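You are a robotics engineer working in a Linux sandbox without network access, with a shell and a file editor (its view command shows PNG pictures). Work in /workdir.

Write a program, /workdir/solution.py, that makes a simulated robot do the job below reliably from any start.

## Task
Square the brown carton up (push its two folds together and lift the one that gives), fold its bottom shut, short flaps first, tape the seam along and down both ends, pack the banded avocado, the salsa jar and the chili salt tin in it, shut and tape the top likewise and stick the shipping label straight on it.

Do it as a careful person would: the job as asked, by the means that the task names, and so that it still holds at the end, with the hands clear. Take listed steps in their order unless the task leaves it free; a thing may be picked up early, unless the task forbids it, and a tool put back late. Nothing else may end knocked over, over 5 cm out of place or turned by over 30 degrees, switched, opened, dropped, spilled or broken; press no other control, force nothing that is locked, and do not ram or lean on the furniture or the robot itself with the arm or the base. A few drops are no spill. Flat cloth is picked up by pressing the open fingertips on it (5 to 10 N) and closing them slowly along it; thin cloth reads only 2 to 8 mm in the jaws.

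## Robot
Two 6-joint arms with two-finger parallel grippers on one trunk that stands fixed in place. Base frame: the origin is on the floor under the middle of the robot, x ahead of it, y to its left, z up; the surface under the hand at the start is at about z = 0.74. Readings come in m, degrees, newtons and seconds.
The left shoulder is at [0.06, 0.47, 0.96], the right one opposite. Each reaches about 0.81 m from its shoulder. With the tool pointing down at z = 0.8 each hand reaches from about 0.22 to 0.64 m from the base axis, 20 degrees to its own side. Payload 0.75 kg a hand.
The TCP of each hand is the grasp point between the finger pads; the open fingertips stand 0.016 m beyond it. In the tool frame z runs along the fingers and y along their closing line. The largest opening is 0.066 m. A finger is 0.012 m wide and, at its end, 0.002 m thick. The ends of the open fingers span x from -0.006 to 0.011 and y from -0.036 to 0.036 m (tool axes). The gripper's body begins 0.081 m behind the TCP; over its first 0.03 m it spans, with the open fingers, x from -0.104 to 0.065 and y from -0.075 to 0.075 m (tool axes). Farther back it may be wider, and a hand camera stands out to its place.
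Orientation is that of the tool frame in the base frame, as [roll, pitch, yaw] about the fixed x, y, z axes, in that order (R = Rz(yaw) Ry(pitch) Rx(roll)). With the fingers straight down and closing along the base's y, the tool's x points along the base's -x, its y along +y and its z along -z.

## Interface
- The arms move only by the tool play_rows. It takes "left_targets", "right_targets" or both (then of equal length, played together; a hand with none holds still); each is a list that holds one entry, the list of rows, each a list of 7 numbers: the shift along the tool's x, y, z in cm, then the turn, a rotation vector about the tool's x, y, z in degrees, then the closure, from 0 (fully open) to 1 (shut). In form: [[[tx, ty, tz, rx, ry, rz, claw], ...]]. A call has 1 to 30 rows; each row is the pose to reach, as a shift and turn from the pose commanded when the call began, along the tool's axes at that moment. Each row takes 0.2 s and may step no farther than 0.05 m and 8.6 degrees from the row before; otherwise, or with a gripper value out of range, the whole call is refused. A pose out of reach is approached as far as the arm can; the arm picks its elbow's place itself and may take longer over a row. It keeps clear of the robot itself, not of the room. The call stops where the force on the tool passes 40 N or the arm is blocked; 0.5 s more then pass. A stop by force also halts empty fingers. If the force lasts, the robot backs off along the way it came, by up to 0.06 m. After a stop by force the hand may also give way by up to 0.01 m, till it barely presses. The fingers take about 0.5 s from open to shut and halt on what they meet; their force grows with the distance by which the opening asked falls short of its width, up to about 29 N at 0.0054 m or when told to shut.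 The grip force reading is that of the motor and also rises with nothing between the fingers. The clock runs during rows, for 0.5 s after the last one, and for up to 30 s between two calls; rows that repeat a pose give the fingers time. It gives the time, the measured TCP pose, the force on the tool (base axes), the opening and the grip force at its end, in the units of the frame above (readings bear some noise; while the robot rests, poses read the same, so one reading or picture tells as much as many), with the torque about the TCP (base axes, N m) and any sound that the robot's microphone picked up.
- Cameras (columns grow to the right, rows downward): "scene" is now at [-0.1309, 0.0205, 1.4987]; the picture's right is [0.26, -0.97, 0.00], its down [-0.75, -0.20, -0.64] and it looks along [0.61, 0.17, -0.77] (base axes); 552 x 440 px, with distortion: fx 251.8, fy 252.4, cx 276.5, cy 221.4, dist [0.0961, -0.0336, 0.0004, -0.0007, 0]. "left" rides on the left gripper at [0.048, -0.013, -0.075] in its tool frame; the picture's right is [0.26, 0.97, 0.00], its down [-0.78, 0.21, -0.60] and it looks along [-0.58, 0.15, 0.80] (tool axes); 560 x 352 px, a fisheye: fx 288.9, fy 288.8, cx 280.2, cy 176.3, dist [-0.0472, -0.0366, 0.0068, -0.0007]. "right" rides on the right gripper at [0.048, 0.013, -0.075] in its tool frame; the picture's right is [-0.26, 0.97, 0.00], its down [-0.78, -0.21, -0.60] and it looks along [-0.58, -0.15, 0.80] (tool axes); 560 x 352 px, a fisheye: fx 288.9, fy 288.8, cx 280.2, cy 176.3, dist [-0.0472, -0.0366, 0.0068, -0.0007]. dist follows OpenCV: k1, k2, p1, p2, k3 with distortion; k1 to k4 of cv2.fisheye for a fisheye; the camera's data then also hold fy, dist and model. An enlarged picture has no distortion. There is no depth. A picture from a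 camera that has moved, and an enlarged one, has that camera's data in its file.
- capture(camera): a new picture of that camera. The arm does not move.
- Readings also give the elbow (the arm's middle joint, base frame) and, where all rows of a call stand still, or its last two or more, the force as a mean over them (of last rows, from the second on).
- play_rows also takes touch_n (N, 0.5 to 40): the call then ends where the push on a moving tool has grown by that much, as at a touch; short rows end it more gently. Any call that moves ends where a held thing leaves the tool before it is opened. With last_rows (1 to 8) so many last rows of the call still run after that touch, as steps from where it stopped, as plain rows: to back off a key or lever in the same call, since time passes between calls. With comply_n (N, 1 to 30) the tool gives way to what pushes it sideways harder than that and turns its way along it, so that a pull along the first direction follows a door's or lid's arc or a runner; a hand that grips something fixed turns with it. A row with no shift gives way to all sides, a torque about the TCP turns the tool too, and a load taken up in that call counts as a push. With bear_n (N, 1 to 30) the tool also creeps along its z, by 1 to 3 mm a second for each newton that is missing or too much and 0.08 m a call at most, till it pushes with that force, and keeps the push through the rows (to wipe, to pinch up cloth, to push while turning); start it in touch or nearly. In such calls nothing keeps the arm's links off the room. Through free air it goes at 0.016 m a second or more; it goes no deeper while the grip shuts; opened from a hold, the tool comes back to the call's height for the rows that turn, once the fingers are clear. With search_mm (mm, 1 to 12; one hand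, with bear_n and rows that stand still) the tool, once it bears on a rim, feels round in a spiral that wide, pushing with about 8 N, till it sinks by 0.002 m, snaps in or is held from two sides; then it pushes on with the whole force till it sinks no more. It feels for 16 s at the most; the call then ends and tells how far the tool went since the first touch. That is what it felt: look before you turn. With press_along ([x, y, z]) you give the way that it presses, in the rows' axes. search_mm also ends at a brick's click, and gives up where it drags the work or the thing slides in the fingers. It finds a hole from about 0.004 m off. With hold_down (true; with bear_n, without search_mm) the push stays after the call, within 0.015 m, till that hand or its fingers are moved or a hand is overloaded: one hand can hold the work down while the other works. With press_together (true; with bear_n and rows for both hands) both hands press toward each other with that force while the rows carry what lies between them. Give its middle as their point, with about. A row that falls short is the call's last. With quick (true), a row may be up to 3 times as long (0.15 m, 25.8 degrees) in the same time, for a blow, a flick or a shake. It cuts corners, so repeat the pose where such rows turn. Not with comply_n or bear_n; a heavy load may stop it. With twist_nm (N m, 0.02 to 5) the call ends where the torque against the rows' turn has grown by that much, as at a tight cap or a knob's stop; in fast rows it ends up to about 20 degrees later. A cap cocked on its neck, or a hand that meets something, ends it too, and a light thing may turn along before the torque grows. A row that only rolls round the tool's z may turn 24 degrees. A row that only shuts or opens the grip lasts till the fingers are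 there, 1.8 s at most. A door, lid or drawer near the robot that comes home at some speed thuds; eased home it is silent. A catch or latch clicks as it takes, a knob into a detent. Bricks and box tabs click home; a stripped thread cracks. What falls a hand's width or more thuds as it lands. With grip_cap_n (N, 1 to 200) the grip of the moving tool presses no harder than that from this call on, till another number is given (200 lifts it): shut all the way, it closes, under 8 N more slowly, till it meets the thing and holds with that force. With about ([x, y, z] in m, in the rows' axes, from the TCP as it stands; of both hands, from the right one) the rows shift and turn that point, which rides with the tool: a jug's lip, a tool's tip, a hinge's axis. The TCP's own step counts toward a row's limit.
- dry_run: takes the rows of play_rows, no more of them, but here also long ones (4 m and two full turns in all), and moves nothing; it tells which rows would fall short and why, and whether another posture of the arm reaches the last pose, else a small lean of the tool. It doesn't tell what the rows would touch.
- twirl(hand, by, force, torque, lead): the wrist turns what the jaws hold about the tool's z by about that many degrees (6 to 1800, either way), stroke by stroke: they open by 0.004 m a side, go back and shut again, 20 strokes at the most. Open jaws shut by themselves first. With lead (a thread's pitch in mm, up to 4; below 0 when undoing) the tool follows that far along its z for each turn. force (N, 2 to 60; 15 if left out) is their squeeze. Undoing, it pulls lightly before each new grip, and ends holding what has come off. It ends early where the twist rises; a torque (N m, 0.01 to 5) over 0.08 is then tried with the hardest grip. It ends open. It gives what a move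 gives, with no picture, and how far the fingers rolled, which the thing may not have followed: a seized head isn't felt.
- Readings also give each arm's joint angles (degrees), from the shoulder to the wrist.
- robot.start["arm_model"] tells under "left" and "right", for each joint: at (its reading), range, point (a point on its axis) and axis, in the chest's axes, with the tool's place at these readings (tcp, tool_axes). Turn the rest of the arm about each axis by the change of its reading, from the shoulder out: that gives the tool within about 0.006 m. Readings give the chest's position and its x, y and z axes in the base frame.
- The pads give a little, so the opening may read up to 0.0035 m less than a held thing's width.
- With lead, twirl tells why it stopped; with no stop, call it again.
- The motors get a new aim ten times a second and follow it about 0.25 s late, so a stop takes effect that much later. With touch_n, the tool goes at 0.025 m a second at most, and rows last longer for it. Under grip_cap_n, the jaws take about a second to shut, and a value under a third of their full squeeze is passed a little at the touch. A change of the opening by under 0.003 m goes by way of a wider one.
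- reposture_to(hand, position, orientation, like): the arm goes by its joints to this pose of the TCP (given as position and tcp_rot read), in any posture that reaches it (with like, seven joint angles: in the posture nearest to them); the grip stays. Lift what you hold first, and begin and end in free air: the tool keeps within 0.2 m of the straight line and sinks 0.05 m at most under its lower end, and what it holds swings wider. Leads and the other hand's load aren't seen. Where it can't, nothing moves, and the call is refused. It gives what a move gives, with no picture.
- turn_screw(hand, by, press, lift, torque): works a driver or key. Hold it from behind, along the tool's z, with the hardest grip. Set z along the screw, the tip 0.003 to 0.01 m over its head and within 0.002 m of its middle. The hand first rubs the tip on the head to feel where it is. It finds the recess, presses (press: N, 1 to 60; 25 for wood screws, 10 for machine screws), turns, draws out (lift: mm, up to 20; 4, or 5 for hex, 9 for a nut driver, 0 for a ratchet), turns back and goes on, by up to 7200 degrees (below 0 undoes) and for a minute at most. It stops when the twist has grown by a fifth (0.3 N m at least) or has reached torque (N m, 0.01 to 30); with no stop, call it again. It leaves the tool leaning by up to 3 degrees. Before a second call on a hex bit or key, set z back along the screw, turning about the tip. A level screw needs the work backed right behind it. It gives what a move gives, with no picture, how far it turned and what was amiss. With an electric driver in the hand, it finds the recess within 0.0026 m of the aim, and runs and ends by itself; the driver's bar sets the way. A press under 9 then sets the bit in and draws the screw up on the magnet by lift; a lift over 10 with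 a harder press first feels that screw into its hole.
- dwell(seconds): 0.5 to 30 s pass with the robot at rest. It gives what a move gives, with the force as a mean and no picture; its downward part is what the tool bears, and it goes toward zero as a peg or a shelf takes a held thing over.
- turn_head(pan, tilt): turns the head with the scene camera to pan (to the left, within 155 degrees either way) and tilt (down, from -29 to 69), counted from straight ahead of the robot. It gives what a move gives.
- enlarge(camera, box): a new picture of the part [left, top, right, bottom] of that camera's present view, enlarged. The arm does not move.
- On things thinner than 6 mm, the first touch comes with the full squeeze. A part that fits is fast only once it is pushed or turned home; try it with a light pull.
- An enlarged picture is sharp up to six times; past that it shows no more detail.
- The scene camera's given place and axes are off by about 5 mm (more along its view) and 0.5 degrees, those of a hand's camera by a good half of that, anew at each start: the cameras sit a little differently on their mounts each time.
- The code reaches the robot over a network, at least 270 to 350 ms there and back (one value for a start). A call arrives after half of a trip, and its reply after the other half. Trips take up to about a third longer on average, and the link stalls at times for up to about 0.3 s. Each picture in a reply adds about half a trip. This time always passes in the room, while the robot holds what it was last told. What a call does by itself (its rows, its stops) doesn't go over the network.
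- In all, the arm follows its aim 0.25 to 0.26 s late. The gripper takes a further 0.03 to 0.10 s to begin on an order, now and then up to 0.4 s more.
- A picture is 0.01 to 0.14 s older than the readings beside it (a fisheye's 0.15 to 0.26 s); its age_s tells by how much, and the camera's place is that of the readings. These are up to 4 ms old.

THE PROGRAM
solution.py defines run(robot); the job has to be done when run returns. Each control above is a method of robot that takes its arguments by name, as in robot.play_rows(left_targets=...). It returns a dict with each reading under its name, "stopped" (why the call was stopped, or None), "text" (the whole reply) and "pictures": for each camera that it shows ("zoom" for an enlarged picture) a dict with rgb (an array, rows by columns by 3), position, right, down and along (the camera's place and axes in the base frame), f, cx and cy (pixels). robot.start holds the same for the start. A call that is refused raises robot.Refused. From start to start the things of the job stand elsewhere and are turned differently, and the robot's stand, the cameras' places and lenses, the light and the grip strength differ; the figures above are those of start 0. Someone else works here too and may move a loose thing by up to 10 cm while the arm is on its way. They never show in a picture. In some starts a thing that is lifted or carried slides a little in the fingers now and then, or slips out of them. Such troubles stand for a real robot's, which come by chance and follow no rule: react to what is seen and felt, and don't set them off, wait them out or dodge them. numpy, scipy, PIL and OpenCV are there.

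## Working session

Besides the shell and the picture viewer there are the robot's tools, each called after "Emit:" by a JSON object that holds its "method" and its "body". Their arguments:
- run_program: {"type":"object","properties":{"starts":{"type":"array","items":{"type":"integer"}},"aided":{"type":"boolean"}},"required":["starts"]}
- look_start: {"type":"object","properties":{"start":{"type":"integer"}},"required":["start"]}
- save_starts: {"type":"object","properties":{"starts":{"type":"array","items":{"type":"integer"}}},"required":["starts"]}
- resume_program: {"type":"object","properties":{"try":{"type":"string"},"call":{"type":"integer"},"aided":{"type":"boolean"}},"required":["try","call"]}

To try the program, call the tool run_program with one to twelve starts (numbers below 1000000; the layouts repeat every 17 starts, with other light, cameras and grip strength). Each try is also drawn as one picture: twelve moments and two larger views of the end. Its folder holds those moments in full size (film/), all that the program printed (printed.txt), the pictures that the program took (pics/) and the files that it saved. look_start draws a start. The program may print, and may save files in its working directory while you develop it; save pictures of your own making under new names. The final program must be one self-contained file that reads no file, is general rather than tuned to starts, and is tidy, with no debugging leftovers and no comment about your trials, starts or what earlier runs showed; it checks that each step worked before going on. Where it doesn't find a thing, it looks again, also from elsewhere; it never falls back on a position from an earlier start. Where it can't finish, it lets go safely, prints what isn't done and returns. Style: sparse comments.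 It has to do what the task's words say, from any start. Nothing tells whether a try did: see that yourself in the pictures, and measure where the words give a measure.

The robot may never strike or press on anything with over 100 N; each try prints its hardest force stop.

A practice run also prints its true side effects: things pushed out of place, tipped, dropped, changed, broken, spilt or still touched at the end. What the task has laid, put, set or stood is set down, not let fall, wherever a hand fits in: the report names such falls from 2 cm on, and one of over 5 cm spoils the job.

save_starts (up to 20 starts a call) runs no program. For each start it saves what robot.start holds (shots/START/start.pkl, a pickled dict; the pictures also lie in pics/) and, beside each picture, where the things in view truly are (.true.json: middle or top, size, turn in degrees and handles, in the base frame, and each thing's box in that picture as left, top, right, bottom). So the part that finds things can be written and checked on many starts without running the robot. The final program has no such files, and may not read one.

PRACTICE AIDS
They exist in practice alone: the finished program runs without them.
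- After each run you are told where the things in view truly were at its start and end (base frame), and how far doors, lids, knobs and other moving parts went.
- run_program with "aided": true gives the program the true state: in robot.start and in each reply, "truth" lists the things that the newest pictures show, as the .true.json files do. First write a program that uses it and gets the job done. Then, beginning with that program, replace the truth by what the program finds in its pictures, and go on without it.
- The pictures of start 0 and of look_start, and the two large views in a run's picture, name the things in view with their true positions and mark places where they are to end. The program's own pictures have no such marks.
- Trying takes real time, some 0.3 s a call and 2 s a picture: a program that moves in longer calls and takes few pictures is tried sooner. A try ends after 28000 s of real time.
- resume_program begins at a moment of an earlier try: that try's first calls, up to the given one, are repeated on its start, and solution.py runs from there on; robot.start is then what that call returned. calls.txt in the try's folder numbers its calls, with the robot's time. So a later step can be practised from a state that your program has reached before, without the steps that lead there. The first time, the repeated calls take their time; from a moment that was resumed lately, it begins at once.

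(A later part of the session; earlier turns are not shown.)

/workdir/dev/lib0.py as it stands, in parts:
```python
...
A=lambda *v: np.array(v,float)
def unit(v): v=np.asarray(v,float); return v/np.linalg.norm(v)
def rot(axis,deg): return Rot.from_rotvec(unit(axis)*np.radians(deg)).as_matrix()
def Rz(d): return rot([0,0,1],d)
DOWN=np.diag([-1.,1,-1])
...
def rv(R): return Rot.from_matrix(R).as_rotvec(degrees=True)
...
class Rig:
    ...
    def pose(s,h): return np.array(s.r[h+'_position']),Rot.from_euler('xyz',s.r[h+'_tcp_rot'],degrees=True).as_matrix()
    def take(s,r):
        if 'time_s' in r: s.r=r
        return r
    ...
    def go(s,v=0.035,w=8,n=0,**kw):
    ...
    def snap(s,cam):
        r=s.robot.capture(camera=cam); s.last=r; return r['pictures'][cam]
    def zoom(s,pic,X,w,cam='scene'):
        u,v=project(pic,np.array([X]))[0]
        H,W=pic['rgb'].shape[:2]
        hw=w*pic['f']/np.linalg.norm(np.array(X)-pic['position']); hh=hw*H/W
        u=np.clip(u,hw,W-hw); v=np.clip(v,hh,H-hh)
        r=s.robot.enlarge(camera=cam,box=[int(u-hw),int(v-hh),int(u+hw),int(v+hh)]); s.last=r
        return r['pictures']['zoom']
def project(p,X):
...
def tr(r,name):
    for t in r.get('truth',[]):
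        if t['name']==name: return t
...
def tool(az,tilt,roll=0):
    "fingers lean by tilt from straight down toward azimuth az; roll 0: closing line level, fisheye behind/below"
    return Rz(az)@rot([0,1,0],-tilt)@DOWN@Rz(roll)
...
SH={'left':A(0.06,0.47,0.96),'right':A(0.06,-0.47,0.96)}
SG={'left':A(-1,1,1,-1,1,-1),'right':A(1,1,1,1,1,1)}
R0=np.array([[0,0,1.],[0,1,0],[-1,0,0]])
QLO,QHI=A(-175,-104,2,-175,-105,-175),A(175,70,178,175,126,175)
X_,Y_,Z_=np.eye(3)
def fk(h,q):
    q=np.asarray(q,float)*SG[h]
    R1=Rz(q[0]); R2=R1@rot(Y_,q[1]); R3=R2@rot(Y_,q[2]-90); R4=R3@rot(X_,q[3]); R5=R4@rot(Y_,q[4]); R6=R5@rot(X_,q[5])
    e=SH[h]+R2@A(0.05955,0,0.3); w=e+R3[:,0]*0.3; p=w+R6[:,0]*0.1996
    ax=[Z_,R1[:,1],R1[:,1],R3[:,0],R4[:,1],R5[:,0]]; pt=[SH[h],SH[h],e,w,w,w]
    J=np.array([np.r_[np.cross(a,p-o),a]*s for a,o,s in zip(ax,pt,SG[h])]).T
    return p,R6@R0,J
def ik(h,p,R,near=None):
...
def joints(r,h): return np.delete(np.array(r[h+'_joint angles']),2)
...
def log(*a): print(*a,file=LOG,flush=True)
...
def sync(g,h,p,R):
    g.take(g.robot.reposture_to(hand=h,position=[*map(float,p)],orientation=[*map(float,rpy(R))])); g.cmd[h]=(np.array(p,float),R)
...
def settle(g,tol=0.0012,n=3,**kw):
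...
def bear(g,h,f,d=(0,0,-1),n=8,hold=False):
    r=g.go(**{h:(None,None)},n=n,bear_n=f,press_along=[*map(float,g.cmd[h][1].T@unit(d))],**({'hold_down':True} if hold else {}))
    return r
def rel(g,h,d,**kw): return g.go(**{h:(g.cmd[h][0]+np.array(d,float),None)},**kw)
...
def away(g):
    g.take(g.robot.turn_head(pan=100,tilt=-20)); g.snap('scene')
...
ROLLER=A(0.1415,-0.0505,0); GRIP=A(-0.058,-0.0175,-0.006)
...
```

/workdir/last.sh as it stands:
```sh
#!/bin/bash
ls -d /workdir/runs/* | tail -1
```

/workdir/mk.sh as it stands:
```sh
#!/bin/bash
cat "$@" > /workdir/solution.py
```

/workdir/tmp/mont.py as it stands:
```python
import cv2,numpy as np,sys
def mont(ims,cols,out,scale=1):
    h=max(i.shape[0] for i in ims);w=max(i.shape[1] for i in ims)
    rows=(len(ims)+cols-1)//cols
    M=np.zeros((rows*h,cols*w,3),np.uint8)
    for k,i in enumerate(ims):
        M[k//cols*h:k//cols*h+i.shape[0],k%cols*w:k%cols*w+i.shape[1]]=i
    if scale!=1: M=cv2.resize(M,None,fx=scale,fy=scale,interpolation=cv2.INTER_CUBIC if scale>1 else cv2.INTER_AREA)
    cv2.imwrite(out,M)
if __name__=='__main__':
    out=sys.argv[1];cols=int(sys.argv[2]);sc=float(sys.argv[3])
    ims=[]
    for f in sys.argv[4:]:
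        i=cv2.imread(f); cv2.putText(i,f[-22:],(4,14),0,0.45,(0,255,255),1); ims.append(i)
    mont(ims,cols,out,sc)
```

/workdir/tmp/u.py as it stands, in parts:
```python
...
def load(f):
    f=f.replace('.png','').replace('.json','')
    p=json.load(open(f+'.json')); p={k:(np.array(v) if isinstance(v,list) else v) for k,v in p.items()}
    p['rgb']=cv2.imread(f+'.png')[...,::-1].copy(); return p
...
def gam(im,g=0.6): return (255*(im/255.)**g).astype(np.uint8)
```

View /workdir/tmp/m.png

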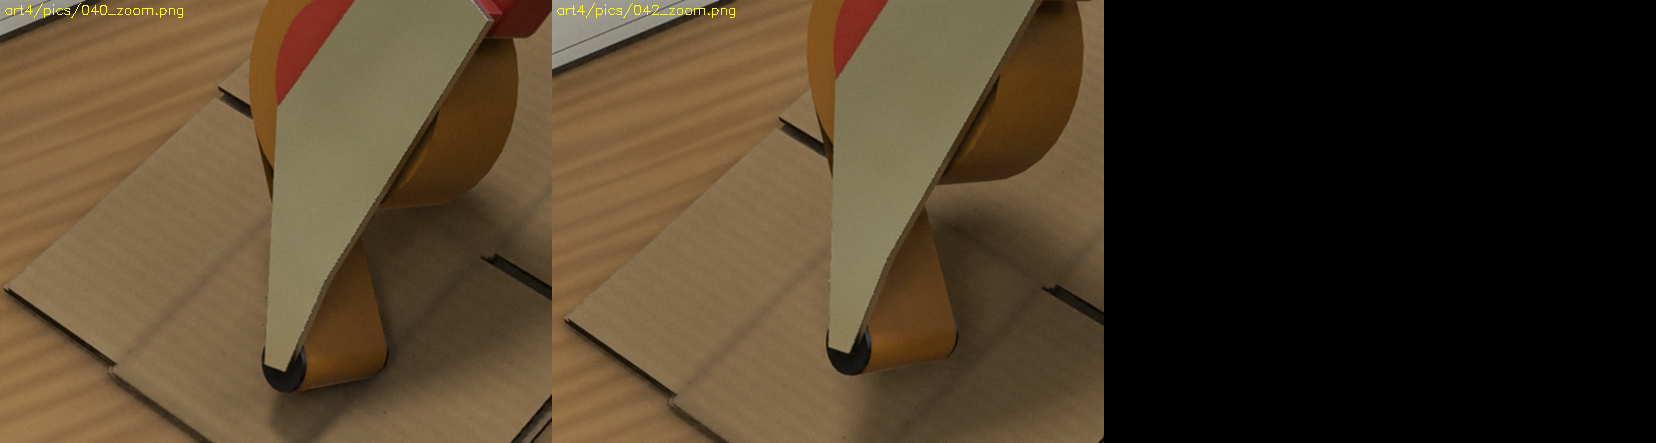

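```bash
cd /workdir && python3 - <<'E'
s=open('dev/lib0.py').read()
i=s.index('ROLLER=')
s=s[:i]+'''ROLLER=A(0.1415,-0.0505,0); GRIP=A(-0.052,-0.0175,0.0); HOLD=[tool(0,40)]
def gunR(az,phi):
    "gun upright, travelling toward azimuth az; phi<0 leans the handle forward"
    m=Rz(az)[:,0]; R=np.c_[-Z_,-m,np.cross(-Z_,-m)]
    return R@Rz(-phi)
def gunP(P,RG): return (np.array(P)+RG@(GRIP-ROLLER),RG@HOLD[0])
def guntrue(r):
    t=tr(r,'red tape gun')
    if not t: return None
    from scipy.optimize import least_squares
    c=A(*t['centre']); h=A(*t['handles'][0])-c
    return t,c,h
def gunpose(g):
    from scipy.optimize import least_squares
    t,c,h=guntrue(g.r); R0=g.pose('right')[1]@HOLD[0].T
    def f(v):
        R=Rot.from_rotvec(v).as_matrix()@R0
        return np.r_[(R@A(-0.093,-0.0175,0)-h)*1000,np.degrees(np.arccos(R[2,2]))-t['tilt'],v*5]
    R=Rot.from_rotvec(least_squares(f,np.zeros(3)).x).as_matrix()@R0
    return c,R
def gunlog(g,tag):
    t=tr(g.r,'red tape gun'); p,R=g.pose('right'); RG=R@HOLD[0].T
    f=lambda v,n=0:'('+','.join('%.*f'%(n,x) for x in v)+')'
    x=()
    if t:
        c,Rt=gunpose(g); x=('true',f((c+Rt@ROLLER)*1000),'dR',f(rv(RG.T@Rt)),'tilt',t['tilt'])
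    log(tag,'roller',f((p+RG@(ROLLER-GRIP))*1000),'F',f(g.r['right_contact_force']),'T',f(g.r['right_torque'],1),'gap %.1f'%(g.r['right_finger_gap']*1000),*x)
'''
open('dev/lib0.py','w').write(s)
E
cat > dev/p2.py <<'E'
def run(robot):
    g=Rig(robot)
    g.take(robot.turn_head(pan=-30,tilt=45))
    sync(g,'left',[0.3,0.3,1.0],DOWN); sync(g,'right',[0.3,-0.62,0.95],DOWN)
    p=g.snap('scene'); g.r['truth']=g.last['truth']
    G=tr(g.r,'red tape gun'); RG=Rz(G['yaw']); P=A(*G['centre'])+RG@GRIP; R=tool(G['yaw'],34); log(ik('right',P,R))
    g.go(right=(P+Z_*0.07,R,0.25)); settle(g,right=(P+Z_*0.07,R))
    rel(g,'right',-0.07*Z_,v=0.015); settle(g,right=(P,R)); gunlog(g,'down')
    g.go(right=(None,None,1),n=5); gunlog(g,'shut')
    rel(g,'right',0.12*Z_,v=0.015); gunlog(g,'lift'); g.zoom(p,P+0.1*Z_,0.25)
    g.go(right=(A(0.42,-0.45,1.05),None),v=0.02); gunlog(g,'up')
    RG=gunR(180,-10); Q=A(0.49,-0.28,0.80)
    T=gunP(Q+Z_*0.05,RG); log(ik('right',*T))
    g.go(right=T,v=0.02,w=5); gunlog(g,'turned')
    g.go(right=gunP(Q,RG),v=0.02); gunlog(g,'over')
    rel(g,'right',-0.025*Z_,v=0.01); gunlog(g,'near'); g.snap('right'); g.snap('scene')
    bear(g,'right',8); gunlog(g,'bear')
    g.zoom(p,Q-0.04*Z_,0.13)
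    for i in range(4):
        rel(g,'right',-0.03*X_,v=0.006); gunlog(g,'drag')
    g.zoom(p,Q-0.05*X_-0.04*Z_,0.13)
    log([t for t in g.last['truth'] if 'tape' in t['name']])
    away(g)
E
./mk.sh dev/lib0.py dev/p2.py
```

```text
(no output)
```

Emit:
{"method": "run_program", "body": {"starts": [4], "aided": true}}

```text
start 4: the program ran to its end; ended at 52 s after 27 calls; force stops 4, the hardest at 45 N; side effects: none; picture: runs/020_start4/film.png
truly, at the start (base frame, m): brown carton middle [0.421, -0.201, 0.742], turned -65.0 degrees; banded avocado middle [0.355, 0.155, 0.772], turned -94.0 degrees; brown carton inside top [0.38, -0.22, 0.813], turned -65.0 degrees; salsa jar middle [0.429, 0.202, 0.778], turned -94.0 degrees; chili salt tin middle [0.423, 0.112, 0.761], turned -94.0 degrees; shipping label middle [0.551, 0.036, 0.815], turned -82.0 degrees; goods tray middle [0.392, 0.16, 0.746], turned -94.0 degrees; brown carton left bottom flap middle [0.333, -0.209, 0.748], turned to 0.0 degrees (shut 90.0, open 0.0); brown carton front bottom flap middle [0.343, -0.238, 0.742], turned to 0.0 degrees (shut 90.0, open 0.0); brown carton left wall middle [0.408, -0.174, 0.748], turned to 2.0 degrees (shut 90.0, open 0.0); brown carton back bottom flap middle [0.401, -0.365, 0.751], turned to 0.0 degrees (shut 90.0, open 0.0); label feeder middle [0.576, 0.039, 0.777], turned -82.0 degrees; brown carton back wall middle [0.48, -0.328, 0.751], turned to 178.0 degrees (shut 90.0, open 0.0); brown carton left top flap middle [0.483, -0.14, 0.748], turned to 0.0 degrees (shut 90.0, open 0.0); brown carton front top flap middle [0.499, -0.165, 0.742], turned to 0.0 degrees (shut 90.0, open 0.0); brown carton back top flap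 middle [0.558, -0.292, 0.751], turned to 0.0 degrees (shut 90.0, open 0.0)
truly, at the end (base frame, m): brown carton middle [0.421, -0.201, 0.742], turned -65.0 degrees; banded avocado middle [0.355, 0.155, 0.772], turned -94.0 degrees; brown carton inside top [0.38, -0.22, 0.813], turned -65.0 degrees; salsa jar middle [0.429, 0.202, 0.778], turned -94.0 degrees; chili salt tin middle [0.423, 0.112, 0.761], turned -94.0 degrees; shipping label middle [0.551, 0.036, 0.815], turned -82.0 degrees; brown carton front bottom flap middle [0.343, -0.238, 0.742], turned to 0.0 degrees (shut 90.0, open 0.0); brown carton left bottom flap middle [0.333, -0.209, 0.748], turned to 0.0 degrees (shut 90.0, open 0.0); brown carton back bottom flap middle [0.401, -0.365, 0.751], turned to 0.0 degrees (shut 90.0, open 0.0); brown carton left wall middle [0.408, -0.174, 0.748], turned to 2.0 degrees (shut 90.0, open 0.0); brown carton back wall middle [0.48, -0.328, 0.751], turned to 178.0 degrees (shut 90.0, open 0.0); brown carton front top flap middle [0.499, -0.165, 0.742], turned to 0.0 degrees (shut 90.0, open 0.0); brown carton left top flap middle [0.483, -0.14, 0.748], turned to 0.0 degrees (shut 90.0, open 0.0); brown carton back top flap middle [0.558, -0.292, 0.751], turned to 0.0 degrees (shut 90.0, open 0.0); goods tray middle [0.392, 0.16, 0.746], turned -94.0 degrees; red tape gun middle [0.457, -0.559, 0.769], turned 10.0 degrees
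truly, parts that move: brown carton left bottom flap turns from 90 (shut) to 0 (open) degrees: 0 at the start, 0 to 0 on the way, 0 at the end; brown carton front bottom flap turns from 90 (shut) to 0 (open) degrees: 0 at the start, 0 to 0 on the way, 0 at the end; brown carton left wall turns from 90 (shut) to 0 (open) degrees: 2 at the start, 2 to 2 on the way, 2 at the end; brown carton back bottom flap turns from 90 (shut) to 0 (open) degrees: 0 at the start, 0 to 0 on the way, 0 at the end; brown carton back wall turns from 90 (shut) to 0 (open) degrees: 178 at the start, 178 to 178 on the way, 178 at the end; brown carton left top flap turns from 90 (shut) to 0 (open) degrees: 0 at the start, 0 to 0 on the way, 0 at the end; brown carton front top flap turns from 90 (shut) to 0 (open) degrees: 0 at the start, 0 to 0 on the way, 0 at the end; brown carton back top flap turns from 90 (shut) to 0 (open) degrees: 0 at the start, 0 to 0 on the way, 0 at the end
```

```bash
cd /workdir && d=$(./last.sh); cut -c1-500 $d/log.txt; python3 tmp/mont.py tmp/m.png 2 1 $d/pics/*zoom.png $(ls $d/pics/*right.png | tail -1)
```

```text
[ -30.2287   20.3518  142.1298  116.0773   22.6591 -151.0858]
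STOP row 5 (right hand): the force on the tool passed its limit at 44
STOP row 2 (right hand): the force on the tool passed its limit at 40
STOP row 2 (right hand): the force on the tool passed its limit at 40
down roller (600,-590,793) F (-12,6,38) T (-0.9,-0.1,-0.3) gap 49.3 true (603,-587,769) dR (3,-2,1) tilt 0
STOP row 5 (right hand): the force on the tool passed its limit at 45
shut roller (607,-593,799) F (1,1,3) T (0.1,-0.2,0.2) gap 14.7 true (606,-584,769) dR (2,-1,1) tilt 0
lift roller (600,-602,905) F (0,0,-6) T (-0.1,-0.1,-0.1) gap 0.0 true (605,-585,769) dR (1,-2,3) tilt 0
up roller (614,-464,1030) F (2,-0,-6) T (0.0,-0.1,-0.0) gap 0.0 true (605,-585,769) dR (2,-3,2) tilt 0
[ 5.2129 11.1854 92.3291 52.7086 71.1141 74.7847]
turned roller (494,-292,848) F (-1,-1,3) T (-0.1,0.1,0.2) gap 0.0
over roller (494,-291,799) F (2,-0,4) T (-0.1,0.1,0.2) gap 0.0
near roller (494,-291,774) F (1,-0,4) T (-0.1,0.1,0.2) gap 0.0
bear roller (494,-290,747) F (2,0,4) T (0.0,0.1,0.2) gap 0.0
drag roller (461,-292,737) F (12,-0,-3) T (0.0,0.1,0.2) gap 0.0
drag roller (431,-290,739) F (10,1,-2) T (0.0,0.1,0.2) gap 0.0 true (605,-585,768) dR (-79,-56,71) tilt 0
drag roller (401,-290,741) F (10,-0,-1) T (0.0,0.1,0.2) gap 0.0 true (605,-585,768) dR (-79,-56,71) tilt 0
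drag roller (372,-289,741) F (9,0,-2) T (0.0,0.1,0.2) gap 0.0 true (605,-585,768) dR (-79,-56,71) tilt 0
[{'name': 'red tape gun', 'centre': [0.457, -0.559, 0.769], 'size': [0.307, 0.125, 0.058], 'yaw': 10.0, 'tilt': 0, 'foot_top_z': [0.74, 0.798], 'handles': [[0.368, -0.592, 0.769]]}]
```

View /workdir/tmp/m.png

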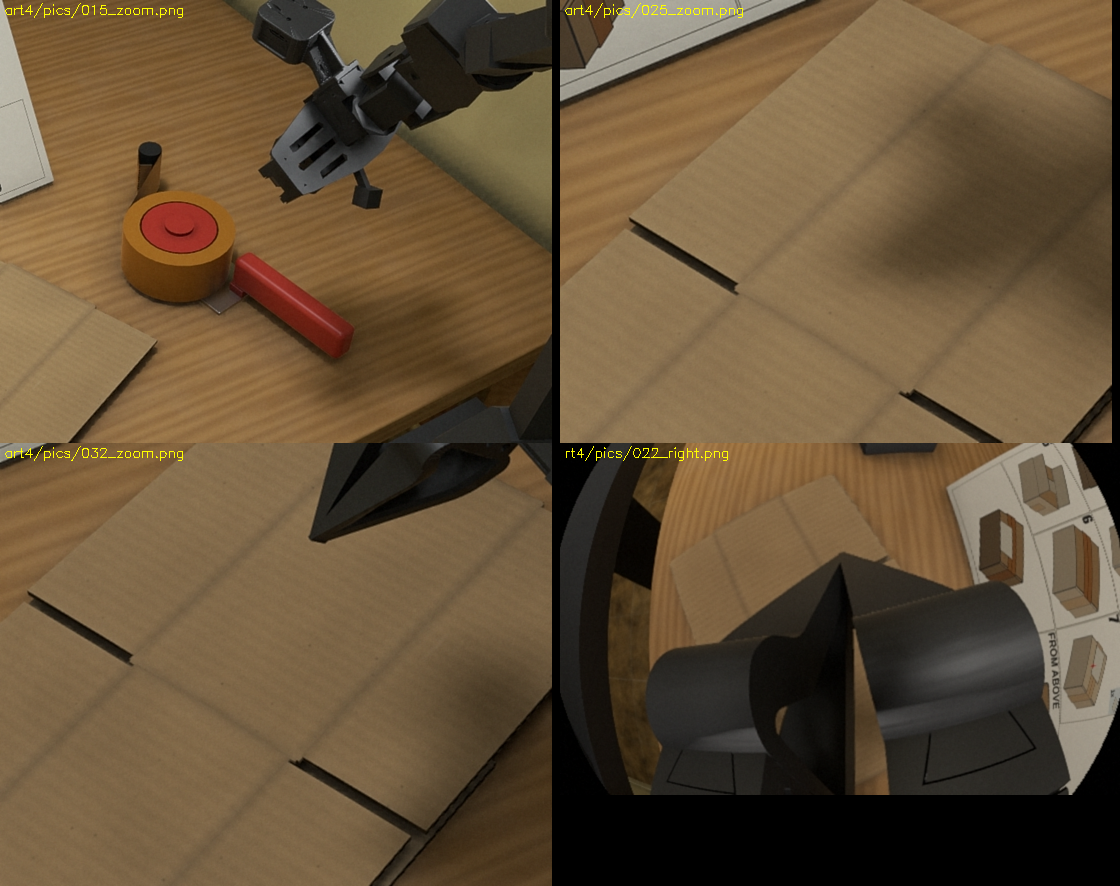

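```bash
cd /workdir && d=$(./last.sh); head -16 $d/calls.txt | tr '\n' ';'; python3 - <<'E'
import pickle,sys
sys.path.insert(0,'dev')
from lib0 import *
H=pickle.load(open('runs/020_start4/hist.pkl','rb'))
for x in H[:9]:
    r=x[0]; print(r['time_s'],r['right_position'],r['right_tcp_rot'],x[1]['right'][0],r['right_contact_force'],r['right_torque'],r['right_joint angles'],tr(r,'red tape gun')['centre'])
E
```

```text
1 1.5 s turn_head;2 3.6 s reposture_to;3 6.1 s reposture_to;4 6.4 s capture;5 8.4 s play_rows;6 10.4 s play_rows;7 11.8 s play_rows;8 13.4 s play_rows;9 14.7 s play_rows;10 21.7 s play_rows;11 24.1 s play_rows;12 24.4 s enlarge;13 27.4 s play_rows;14 33.1 s play_rows;15 34.5 s play_rows;16 35.9 s play_rows;8.4 [0.3867, -0.5813, 0.8388] [-179.6, 33.6, -171.1] [ 0.3869 -0.5806  0.839 ] [1.3, -1.2, 2.2] [0.14, -0.02, 0.13] [-30.3, 4.8, 0.0, 141.3, 72.7, 21.1, -105.7] [0.436, -0.556, 0.769]
10.4 [0.3992, -0.5852, 0.8003] [-175.5, 36.8, -166.5] [ 0.3869 -0.5806  0.769 ] [1.6, -1.2, -0.9] [-0.01, -0.24, 0.01] [-30.2, 14.8, 0.0, 141.7, 109.7, 22.2, -147.4] [0.451, -0.56, 0.769]
11.8 [0.4017, -0.5865, 0.7999] [-175.7, 37.5, -167.6] [ 0.3894 -0.5815  0.7753] [0.9, -1.2, 1.9] [-0.18, -0.11, -0.04] [-30.2, 15.3, 0.0, 141.6, 112.3, 22.6, -149.0] [0.453, -0.56, 0.769]
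13.4 [0.4036, -0.5876, 0.7998] [-175.5, 37.8, -167.4] [ 0.3899 -0.5818  0.7752] [0.5, -1.1, 1.9] [-0.07, -0.05, 0.09] [-30.3, 15.6, 0.0, 141.2, 112.6, 22.8, -149.6] [0.455, -0.561, 0.769]
14.7 [0.4043, -0.5886, 0.7986] [-176.3, 37.7, -168.5] [ 0.3903 -0.582   0.7752] [-11.7, 6.5, 37.9] [-0.88, -0.15, -0.27] [-30.3, 15.9, 0.0, 140.9, 112.1, 22.7, -148.2] [0.455, -0.561, 0.769]
21.7 [0.4103, -0.5892, 0.8021] [-177.4, 38.6, -169.8] [ 0.3903 -0.582   0.7752] [1.0, 0.8, 2.8] [0.07, -0.17, 0.2] [-30.3, 16.0, 0.0, 140.0, 111.0, 23.3, -145.8] [0.458, -0.558, 0.769]
24.1 [0.4037, -0.5931, 0.9127] [-178.3, 37.6, -171.8] [ 0.4103 -0.5892  0.9221] [0.5, 0.3, -5.9] [-0.1, -0.08, -0.15] [-31.2, -5.5, 0.0, 135.6, 51.5, 27.7, -80.7] [0.457, -0.559, 0.769]
27.4 [0.4182, -0.4557, 1.0386] [-177.3, 37.2, -171.1] [ 0.42 -0.45  1.05] [1.5, -0.5, -6.4] [0.04, -0.14, -0.01] [1.2, -21.7, 0.0, 123.8, 3.0, 40.8, -8.5] [0.457, -0.559, 0.769]Traceback (most recent call last):
  File "<stdin>", line 6, in <module>
TypeError: 'NoneType' object is not subscriptable
```

```bash
cd /workdir && cat > dev/p3.py <<'E'
def run(robot):
    g=Rig(robot); h='left'
    sync(g,'right',[0.3,-0.5,1.0],DOWN)
    p=g.snap('scene'); g.r['truth']=g.last['truth']
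    T=tr(g.r,'banded avocado'); P=A(*T['centre'])+0.003*Z_; yaw=(T['yaw']+135)%180-135; R=tool(yaw,0)
    sync(g,h,P+0.1*Z_,R); settle(g,left=(P+0.1*Z_,R)); rel(g,h,-0.1*Z_,v=0.02); settle(g,left=(P,R))
    g.go(left=(None,None,1),n=5); rel(g,h,0.2*Z_); g.snap('left')
    rng=np.random.default_rng(1); D=[]
    while len(D)<90:
        P=rng.uniform((0.28,-0.2,0.88),(0.5,0.25,1.05)); R=tool(rng.uniform(-130,10),rng.uniform(0,85),rng.uniform(-100,100))
        q=ik(h,P,R)
        if q is None or (q<QLO+8).any() or (q>QHI-8).any(): continue
        try: sync(g,h,P,R)
        except robot.Refused as e: continue
        for k in range(2):
            D.append({k:v for k,v in g.r.items() if k!='pictures'})
            if k==0: rel(g,h,unit(rng.normal(size=3))*0.03)
    pickle.dump(D,open('D.pkl','wb'))
    away(g)
E
./mk.sh dev/lib0.py dev/p3.py
```

```text
(no output)
```

Emit:
{"method": "run_program", "body": {"starts": [4,11], "aided": true}}

```text
start 4: the program ran to its end; ended at 199 s after 129 calls; force stops 0; side effects: gk avocado broken; gk avocado is still touched; picture: runs/021_start4/film.png
truly, at the start (base frame, m): brown carton middle [0.421, -0.201, 0.742], turned -65.0 degrees; banded avocado middle [0.355, 0.155, 0.772], turned -94.0 degrees; brown carton inside top [0.38, -0.22, 0.813], turned -65.0 degrees; salsa jar middle [0.429, 0.202, 0.778], turned -94.0 degrees; chili salt tin middle [0.423, 0.112, 0.761], turned -94.0 degrees; shipping label middle [0.551, 0.036, 0.815], turned -82.0 degrees; goods tray middle [0.392, 0.16, 0.746], turned -94.0 degrees; brown carton left bottom flap middle [0.333, -0.209, 0.748], turned to 0.0 degrees (shut 90.0, open 0.0); brown carton front bottom flap middle [0.343, -0.238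, 0.742], turned to 0.0 degrees (shut 90.0, open 0.0); brown carton left wall middle [0.408, -0.174, 0.748], turned to 2.0 degrees (shut 90.0, open 0.0); brown carton back bottom flap middle [0.401, -0.365, 0.751], turned to 0.0 degrees (shut 90.0, open 0.0); label feeder middle [0.576, 0.039, 0.777], turned -82.0 degrees; brown carton back wall middle [0.48, -0.328, 0.751], turned to 178.0 degrees (shut 90.0, open 0.0); brown carton left top flap middle [0.483, -0.14, 0.748], turned to 0.0 degrees (shut 90.0, open 0.0); brown carton front top flap middle [0.499, -0.165, 0.742], turned to 0.0 degrees (shut 90.0, open 0.0); brown carton back top flap middle [0.558, -0.292, 0.751], turned to 0.0 degrees (shut 90.0, open 0.0)
truly, at the end (base frame, m): banded avocado middle [0.36, 0.103, 1.033], turned -140.0 degrees; brown carton inside top [0.38, -0.22, 0.813], turned -65.0 degrees; salsa jar middle [0.425, 0.197, 0.778], turned -115.0 degrees; chili salt tin middle [0.423, 0.112, 0.761], turned -94.0 degrees; shipping label middle [0.551, 0.036, 0.815], turned -82.0 degrees; red tape gun middle [0.436, -0.556, 0.769], turned 8.0 degrees; goods tray middle [0.392, 0.16, 0.746], turned -94.0 degrees; brown carton back bottom flap middle [0.401, -0.365, 0.751], turned to 0.0 degrees (shut 90.0, open 0.0); label feeder middle [0.576, 0.039, 0.777], turned -82.0 degrees; brown carton back wall middle [0.48, -0.328, 0.751], turned to 178.0 degrees (shut 90.0, open 0.0); brown carton front bottom flap middle [0.343, -0.238, 0.742], turned to 0.0 degrees (shut 90.0, open 0.0); brown carton left bottom flap middle [0.333, -0.209, 0.748], turned to 0.0 degrees (shut 90.0, open 0.0); brown carton left top flap middle [0.483, -0.14, 0.748], turned to 0.0 degrees (shut 90.0,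 open 0.0); brown carton left wall middle [0.408, -0.174, 0.748], turned to 2.0 degrees (shut 90.0, open 0.0); brown carton back top flap middle [0.558, -0.292, 0.751], turned to 0.0 degrees (shut 90.0, open 0.0); brown carton front top flap middle [0.499, -0.165, 0.742], turned to 0.0 degrees (shut 90.0, open 0.0)
truly, parts that move: brown carton left bottom flap turns from 90 (shut) to 0 (open) degrees: 0 at the start, 0 to 0 on the way, 0 at the end; brown carton front bottom flap turns from 90 (shut) to 0 (open) degrees: 0 at the start, 0 to 0 on the way, 0 at the end; brown carton left wall turns from 90 (shut) to 0 (open) degrees: 2 at the start, 2 to 2 on the way, 2 at the end; brown carton back bottom flap turns from 90 (shut) to 0 (open) degrees: 0 at the start, 0 to 0 on the way, 0 at the end; brown carton back wall turns from 90 (shut) to 0 (open) degrees: 178 at the start, 178 to 178 on the way, 178 at the end; brown carton left top flap turns from 90 (shut) to 0 (open) degrees: 0 at the start, 0 to 0 on the way, 0 at the end; brown carton front top flap turns from 90 (shut) to 0 (open) degrees: 0 at the start, 0 to 0 on the way, 0 at the end; brown carton back top flap turns from 90 (shut) to 0 (open) degrees: 0 at the start, 0 to 0 on the way, 0 at the end

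start 11: the program ran to its end; ended at 185 s after 124 calls; force stops 0; side effects: gk avocado broken; gk avocado is still touched; picture: runs/021_start11/film.png
truly, at the start (base frame, m): brown carton middle [0.363, -0.066, 0.742], turned -108.0 degrees; banded avocado middle [0.284, 0.246, 0.772], turned -88.0 degrees; brown carton inside top [0.321, -0.052, 0.813], turned -108.0 degrees; salsa jar middle [0.351, 0.301, 0.778], turned -88.0 degrees; chili salt tin middle [0.355, 0.211, 0.761], turned -88.0 degrees; shipping label middle [0.526, 0.154, 0.815], turned -79.0 degrees; brown carton left bottom flap middle [0.294, -0.012, 0.748], turned to 0.0 degrees (shut 90.0, open 0.0); brown carton front bottom flap middle [0.281, -0.04, 0.742], turned to 0.0 degrees (shut 90.0, open 0.0); goods tray middle [0.319, 0.255, 0.746], turned -88.0 degrees; brown carton back bottom flap middle [0.239, -0.173, 0.751], turned to 0.0 degrees (shut 90.0, open 0.0); brown carton left wall middle [0.372, -0.037, 0.748], turned to 2.0 degrees (shut 90.0, open 0.0); brown carton back wall middle [0.321, -0.199, 0.751], turned to 178.0 degrees (shut 90.0, open 0.0); label feeder middle [0.551, 0.159, 0.777], turned -79.0 degrees; brown carton left top flap middle [0.451, -0.062, 0.748], turned to 0.0 degrees (shut 90.0, open 0.0); brown carton front top flap middle [0.446, -0.092, 0.742], turned to 0.0 degrees (shut 90.0, open 0.0); brown carton back top flap middle [0.403, -0.225, 0.751], turned to 0.0 degrees (shut 90.0, open 0.0)
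truly, at the end (base frame, m): banded avocado middle [0.504, 0.215, 0.924], turned 162.0 degrees; brown carton inside top [0.321, -0.052, 0.813], turned -108.0 degrees; salsa jar middle [0.351, 0.301, 0.778], turned -88.0 degrees; shipping label middle [0.526, 0.154, 0.815], turned -79.0 degrees; label feeder middle [0.551, 0.159, 0.777], turned -79.0 degrees; goods tray middle [0.319, 0.255, 0.746], turned -88.0 degrees; red tape gun middle [0.395, -0.406, 0.769], turned 26.0 degrees; brown carton left top flap middle [0.451, -0.062, 0.748], turned to 0.0 degrees (shut 90.0, open 0.0); brown carton left wall middle [0.372, -0.037, 0.748], turned to 2.0 degrees (shut 90.0, open 0.0); brown carton left bottom flap middle [0.294, -0.012, 0.748], turned to 0.0 degrees (shut 90.0, open 0.0); brown carton right top flap middle [0.391, -0.253, 0.744], turned to -0.0 degrees (shut 90.0, open 0.0); brown carton front top flap middle [0.446, -0.092, 0.742], turned to 0.0 degrees (shut 90.0, open 0.0); brown carton right wall middle [0.312, -0.228, 0.744], turned to 2.0 degrees (shut 90.0, open 0.0); brown carton back top flap middle [0.403, -0.225, 0.751], turned to 0.0 degrees (shut 90.0, open 0.0); brown carton front bottom flap middle [0.281, -0.04, 0.742], turned to 0.0 degrees (shut 90.0, open 0.0); brown carton back wall middle [0.321, -0.199, 0.751], turned to 178.0 degrees (shut 90.0, open 0.0)
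truly, parts that move: brown carton left bottom flap turns from 90 (shut) to 0 (open) degrees: 0 at the start, 0 to 0 on the way, 0 at the end; brown carton front bottom flap turns from 90 (shut) to 0 (open) degrees: 0 at the start, 0 to 0 on the way, 0 at the end; brown carton back bottom flap turns from 90 (shut) to 0 (open) degrees: 0 at the start, 0 to 0 on the way, 0 at the end; brown carton left wall turns from 90 (shut) to 0 (open) degrees: 2 at the start, 2 to 2 on the way, 2 at the end; brown carton back wall turns from 90 (shut) to 0 (open) degrees: 178 at the start, 178 to 178 on the way, 178 at the end; brown carton left top flap turns from 90 (shut) to 0 (open) degrees: 0 at the start, 0 to 0 on the way, 0 at the end; brown carton front top flap turns from 90 (shut) to 0 (open) degrees: 0 at the start, 0 to 0 on the way, 0 at the end; brown carton back top flap turns from 90 (shut) to 0 (open) degrees: 0 at the start, 0 to 0 on the way, 0 at the end
```

```bash
cd /workdir; cat > tmp/fiterr.py <<'E'
import pickle,sys
sys.path.insert(0,'dev')
from lib0 import *
from scipy.optimize import least_squares
h='left'
def grav(q):
    q=np.asarray(q)*SG[h]
    R1=Rz(q[0]); R2=R1@rot(Y_,q[1]); R3=R2@rot(Y_,q[2]-90); R4=R3@rot(X_,q[3]); R5=R4@rot(Y_,q[4]); R6=R5@rot(X_,q[5])
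    e=SH[h]+R2@A(0.05955,0,0.3); w=e+R3[:,0]*0.3; p=w+R6[:,0]*0.1996; Rt=R6@R0
    ax=[Z_,R1[:,1],R1[:,1],R3[:,0],R4[:,1],R5[:,0]]; pt=[SH[h],SH[h],e,w,w,w]
    ms=[(0.8,SH[h]+R2@A(0.02,0,0.21),1),(0.32,e+R3[:,0]*0.1,2),(0.41,e+R3[:,0]*0.25,3),(0.12,w+R5[:,0]*0.045,4),(0.6,p+Rt@A(-0.012,0,-0.095),5),(0.12,p,5)]
    return np.array([sum(m*9.81*np.cross(c-pt[j],-Z_)@ax[j] for m,c,k in ms if k>=j) for j in range(6)])*SG[h]
for run in ('021_start4','021_start11'):
    D=[d for d in pickle.load(open(f'runs/{run}/D.pkl','rb')) if tr(d,'banded avocado')]
    Q=np.array([joints(d,h) for d in D]); C=np.array([tr(d,'banded avocado')['centre'] for d in D]); G=np.array([grav(q) for q in Q])
    Y=np.array([tr(d,'banded avocado')['yaw'] for d in D]); TI=np.array([tr(d,'banded avocado')['tilt'] for d in D])
    E=np.array([c-np.array(d[h+'_position']) for c,d in zip(C,D)])*1000
    print(run,len(D),'raw err mean',E.mean(0),'sd',E.std(0))
    def model(x,i,mode):
        dq=x[:6]*mode[0]+x[6:12]*np.tanh(G[i]/0.03)*mode[1]+x[12:18]*G[i]*mode[2]
        p,R,_=fk(h,Q[i]+dq); return p+R@x[18:21]/1000,R@Rot.from_rotvec(x[21:24],degrees=True).as_matrix()@DOWN
    def res(x,mode,parts=False):
        P=[];O=[]
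        for i in range(len(D)):
            p,R=model(x,i,mode); P.append((p-C[i])*1000)
            y=np.degrees(np.arctan2(R[1,0],R[0,0])); O.append([((y-Y[i]+90)%180-90)*np.hypot(R[0,0],R[1,0]),np.degrees(np.arccos(R[2,2]))-TI[i]])
        if parts: return np.array(P),np.array(O)
        return np.r_[np.ravel(P),np.ravel(O),x*0.1]
    for mode in ((0,0,0),(1,0,0),(1,1,0),(1,0,1),(1,1,1)):
        s=least_squares(res,np.zeros(24),args=(mode,),loss='soft_l1'); P,O=res(s.x,mode,True)
        print(mode,'pos rms',P.std(0).round(1),'ori',O.std(0).round(1),'med',np.median(abs(O),0).round(1))
    print(s.x[:18].reshape(3,6).round(2),s.x[18:].round(1))
E
python3 tmp/fiterr.py
```

```text
021_start4 90 raw err mean [ 4.21    0.38   -1.7578] sd [5.5737 4.9274 4.5869]
(0, 0, 0) pos rms [3.1 2.8 2.9] ori [0.9 1.5] med [0.5 1.1]
(1, 0, 0) pos rms [0.8 1.2 1.4] ori [0.3 0.5] med [0.2 0.3]
(1, 1, 0) pos rms [0.8 1.2 1.4] ori [0.3 0.5] med [0.2 0.3]
(1, 0, 1) pos rms [0.8 1.2 1.4] ori [0.3 0.5] med [0.2 0.3]
(1, 1, 1) pos rms [0.8 1.2 1.4] ori [0.3 0.5] med [0.2 0.3]
[[-0.21  0.4  -0.65 -0.95  2.06 -0.2 ]
 [-0.    0.4  -0.65  0.03 -0.06  0.19]
 [-0.   -0.02  0.11 -0.15  0.06 -0.27]] [-5.7 -0.3  3.9 -1.5 -1.3  0.2]
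021_start11 90 raw err mean [-2.3156 -4.5678 -4.8333] sd [3.7238 3.4386 4.4878]
(0, 0, 0) pos rms [3.7 3.1 4.9] ori [1.2 1.9] med [0.7 1.6]
(1, 0, 0) pos rms [1.4 1.  2. ] ori [0.5 0.6] med [0.3 0.5]
(1, 1, 0) pos rms [1.4 1.  2. ] ori [0.5 0.6] med [0.3 0.4]
(1, 0, 1) pos rms [1.4 1.  2. ] ori [0.5 0.6] med [0.3 0.5]
(1, 1, 1) pos rms [1.4 0.9 2. ] ori [0.5 0.6] med [0.3 0.5]
[[ 1.12  0.01  0.01 -2.79 -0.3   1.47]
 [-0.    0.01  0.01  0.1   0.02  0.11]
 [ 0.    0.04 -0.03 -0.2   0.11  1.66]] [ 1.8  0.1  3.3  0.1 -1.9 -1.5]
```

```bash
cd /workdir; python3 - <<'E'
import cv2,glob,numpy as np
ims=[]
for s in range(17):
    im=cv2.imread(glob.glob(f'shots/{s}/pics/*scene.png')[0])[130:340,150:470].copy(); cv2.putText(im,str(s),(3,15),0,.5,(0,255,255)); ims.append(im)
while len(ims)%5: ims.append(ims[0]*0)
cv2.imwrite('tmp/m.png',np.vstack([np.hstack(ims[i:i+5]) for i in range(0,len(ims),5)]))
E
```

```text
(no output)
```

View /workdir/tmp/m.png

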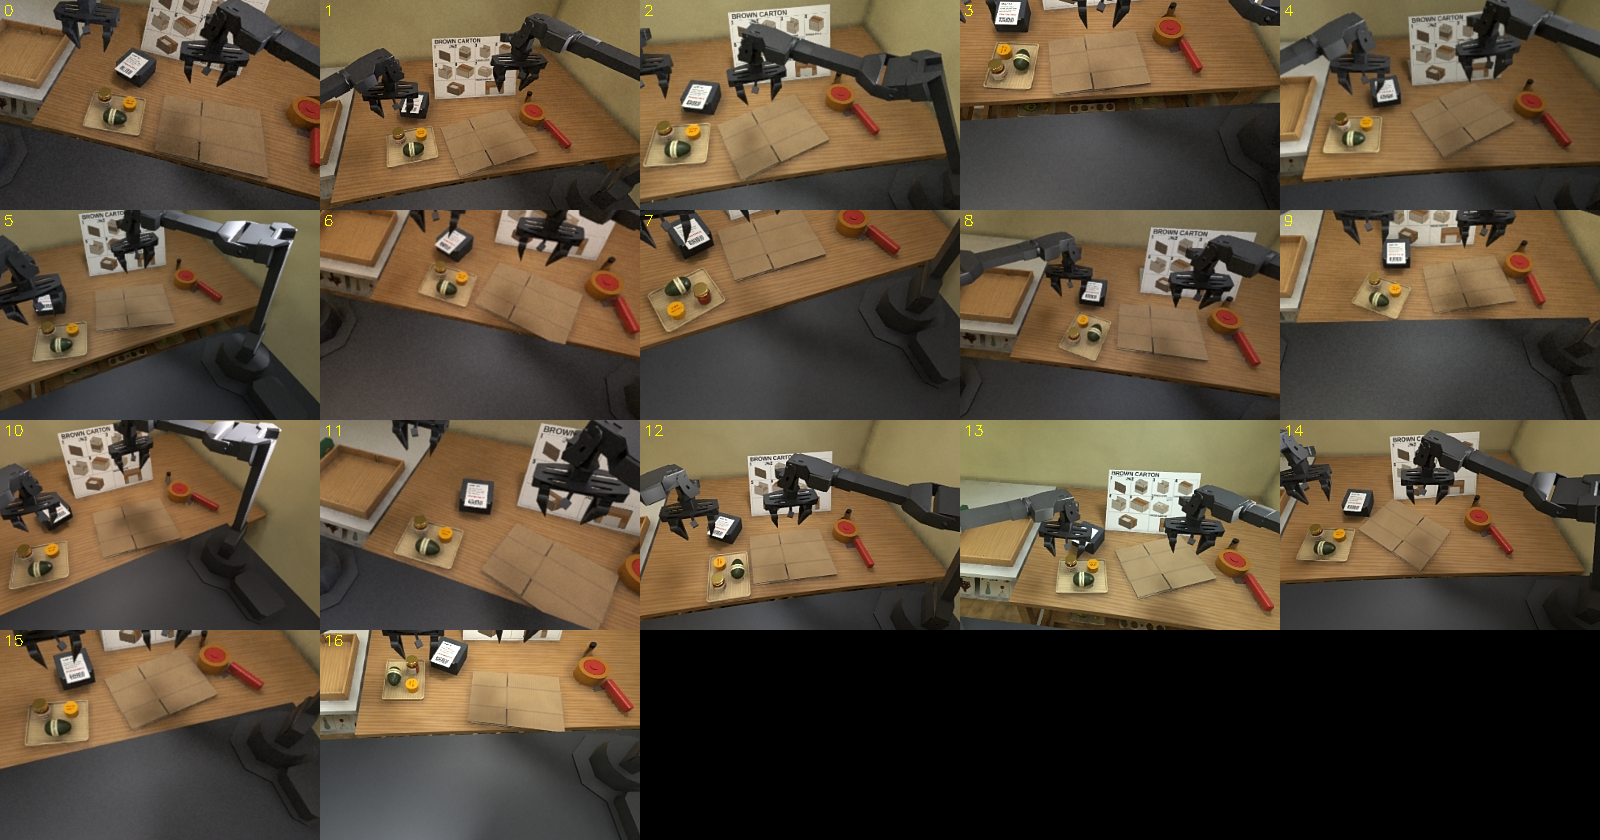

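```bash
cd /workdir && python3 - <<'E'
import json,glob
for s in range(17):
    p=json.load(open([f for f in glob.glob(f'shots/{s}/pics/*scene.json')][0])); print(s,round(p['f']),[round(x,2) for x in p['position']],end=' | ')
E
cat > dev/p3.py <<'E'
CAL={'left':[((0.30,-0.05,0.88),-70,35,0),((0.42,-0.08,0.88),-50,50,-60),((0.33,-0.15,0.95),-80,70,40),((0.28,0.05,0.90),-20,10,-30),((0.38,0.0,0.97),-110,55,-80),((0.30,0.22,0.90),-60,20,20),((0.36,-0.02,0.87),-15,60,60),((0.28,-0.12,0.88),-100,45,-30)],
 'right':[((0.30,-0.20,0.88),70,35,0),((0.42,-0.2,0.88),30,30,60),((0.33,-0.05,0.95),80,70,-40),((0.28,-0.30,0.90),20,10,30),((0.40,-0.25,0.97),120,55,80),((0.36,-0.5,0.90),10,35,0),((0.40,-0.12,0.87),15,60,-60),((0.36,-0.35,0.88),130,40,30)]}
PARK={'left':(A(0.25,0.45,1.0),DOWN),'right':(A(0.22,-0.7,1.0),DOWN)}
def run(robot):
    g=Rig(robot); D=[]
    g.take(robot.turn_head(pan=-10,tilt=48))
    for h in PARK: sync(g,h,*PARK[h])
    p=g.snap('scene'); T=g.last['truth']; Z=[p]
    for X,w in (((0.40,-0.2,0.74),0.27),((0.42,0.15,0.76),0.22),((0.43,-0.5,0.76),0.22)): Z.append(g.zoom(p,A(*X),w))
    for h in CAL:
        for P,az,t,ro in CAL[h]:
            try: sync(g,h,P,tool(az,t,ro))
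            except robot.Refused: log('refused',h,P); continue
            P,R=g.pose(h); z=g.zoom(p,P,0.085)
            D.append((h,{k:v for k,v in g.r.items() if k!='pictures'},z))
        sync(g,h,*PARK[h])
    pickle.dump((D,T,Z),open('D.pkl','wb'))
    away(g)
E
./mk.sh dev/lib0.py dev/p3.py
```

```text
0 252 [-0.13, 0.02, 1.5] | 1 214 [-0.12, -0.01, 1.51] | 2 251 [-0.12, -0.01, 1.51] | 3 256 [-0.14, -0.0, 1.49] | 4 233 [-0.12, -0.01, 1.51] | 5 218 [-0.13, -0.03, 1.5] | 6 224 [-0.14, 0.02, 1.49] | 7 266 [-0.14, -0.02, 1.49] | 8 210 [-0.13, 0.01, 1.5] | 9 213 [-0.14, -0.0, 1.49] | 10 212 [-0.13, -0.03, 1.5] | 11 260 [-0.13, 0.03, 1.5] | 12 211 [-0.12, -0.01, 1.51] | 13 220 [-0.12, 0.01, 1.52] | 14 212 [-0.13, -0.0, 1.5] | 15 259 [-0.14, -0.02, 1.49] | 16 232 [-0.14, -0.0, 1.49] | 
```

Emit:
{"method": "run_program", "body": {"starts": [4], "aided": true}}

```text
start 4: the program ran to its end; ended at 66 s after 43 calls; force stops 0; side effects: none; picture: runs/022_start4/film.png
truly, at the start (base frame, m): brown carton middle [0.421, -0.201, 0.742], turned -65.0 degrees; banded avocado middle [0.355, 0.155, 0.772], turned -94.0 degrees; brown carton inside top [0.38, -0.22, 0.813], turned -65.0 degrees; salsa jar middle [0.429, 0.202, 0.778], turned -94.0 degrees; chili salt tin middle [0.423, 0.112, 0.761], turned -94.0 degrees; shipping label middle [0.551, 0.036, 0.815], turned -82.0 degrees; goods tray middle [0.392, 0.16, 0.746], turned -94.0 degrees; brown carton left bottom flap middle [0.333, -0.209, 0.748], turned to 0.0 degrees (shut 90.0, open 0.0); brown carton front bottom flap middle [0.343, -0.238, 0.742], turned to 0.0 degrees (shut 90.0, open 0.0); brown carton left wall middle [0.408, -0.174, 0.748], turned to 2.0 degrees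 (shut 90.0, open 0.0); brown carton back bottom flap middle [0.401, -0.365, 0.751], turned to 0.0 degrees (shut 90.0, open 0.0); label feeder middle [0.576, 0.039, 0.777], turned -82.0 degrees; brown carton back wall middle [0.48, -0.328, 0.751], turned to 178.0 degrees (shut 90.0, open 0.0); brown carton left top flap middle [0.483, -0.14, 0.748], turned to 0.0 degrees (shut 90.0, open 0.0); brown carton front top flap middle [0.499, -0.165, 0.742], turned to 0.0 degrees (shut 90.0, open 0.0); brown carton back top flap middle [0.558, -0.292, 0.751], turned to 0.0 degrees (shut 90.0, open 0.0)
truly, at the end (base frame, m): brown carton middle [0.421, -0.201, 0.742], turned -65.0 degrees; banded avocado middle [0.355, 0.155, 0.772], turned -94.0 degrees; brown carton inside top [0.38, -0.22, 0.813], turned -65.0 degrees; salsa jar middle [0.429, 0.202, 0.778], turned -94.0 degrees; chili salt tin middle [0.423, 0.112, 0.761], turned -94.0 degrees; shipping label middle [0.551, 0.036, 0.815], turned -82.0 degrees; red tape gun middle [0.436, -0.556, 0.769], turned 8.0 degrees; linen caddy middle [0.537, 0.52, 0.764], turned -90.0 degrees; caddy knob middle [0.395, 0.737, 0.761], turned -90.0 degrees; goods tray middle [0.392, 0.16, 0.746], turned -94.0 degrees
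truly, parts that move: brown carton left bottom flap turns from 90 (shut) to 0 (open) degrees: 0 at the start, 0 to 0 on the way, 0 at the end; brown carton front bottom flap turns from 90 (shut) to 0 (open) degrees: 0 at the start, 0 to 0 on the way, 0 at the end; brown carton left wall turns from 90 (shut) to 0 (open) degrees: 2 at the start, 2 to 2 on the way, 2 at the end; brown carton back bottom flap turns from 90 (shut) to 0 (open) degrees: 0 at the start, 0 to 0 on the way, 0 at the end; brown carton back wall turns from 90 (shut) to 0 (open) degrees: 178 at the start, 178 to 178 on the way, 178 at the end; brown carton left top flap turns from 90 (shut) to 0 (open) degrees: 0 at the start, 0 to 0 on the way, 0 at the end; brown carton front top flap turns from 90 (shut) to 0 (open) degrees: 0 at the start, 0 to 0 on the way, 0 at the end; brown carton back top flap turns from 90 (shut) to 0 (open) degrees: 0 at the start, 0 to 0 on the way, 0 at the end
```

```bash
cd /workdir && d=$(./last.sh); cat $d/log.txt; cat > tmp/c1.py <<'E'
import sys; sys.path.insert(0,'tmp')
from u import *
D,T,Z=pickle.load(open(sys.argv[1]+'/D.pkl','rb')); ims=[]
for h,r,z in D:
    im=gam(z['rgb'][...,::-1].copy(),0.7); p=np.array(r[h+'_position']); R=Rot.from_euler('xyz',r[h+'_tcp_rot'],degrees=True).as_matrix()
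    for s in(1,-1):
        V=A([-5.5,33,16],[5.5,33,16],[18,33,-20],[-18,33,-20],[-18,49,-20],[18,49,-20])*A(1,s,1)/1000
        uv=project(z,p+V@R.T).astype(int)
        for a,b in((0,1),(1,2),(0,3),(0,4),(1,5)): cv2.line(im,tuple(map(int,uv[a])),tuple(map(int,uv[b])),(0,255,0),1)
    ims.append(cv2.resize(im,(400,320)))
while len(ims)%4: ims.append(ims[0]*0)
cv2.imwrite('tmp/m.png',np.vstack([np.hstack(ims[i:i+4]) for i in range(0,len(ims),4)]))
E
python3 tmp/c1.py $d
```

```text
(no output)
```

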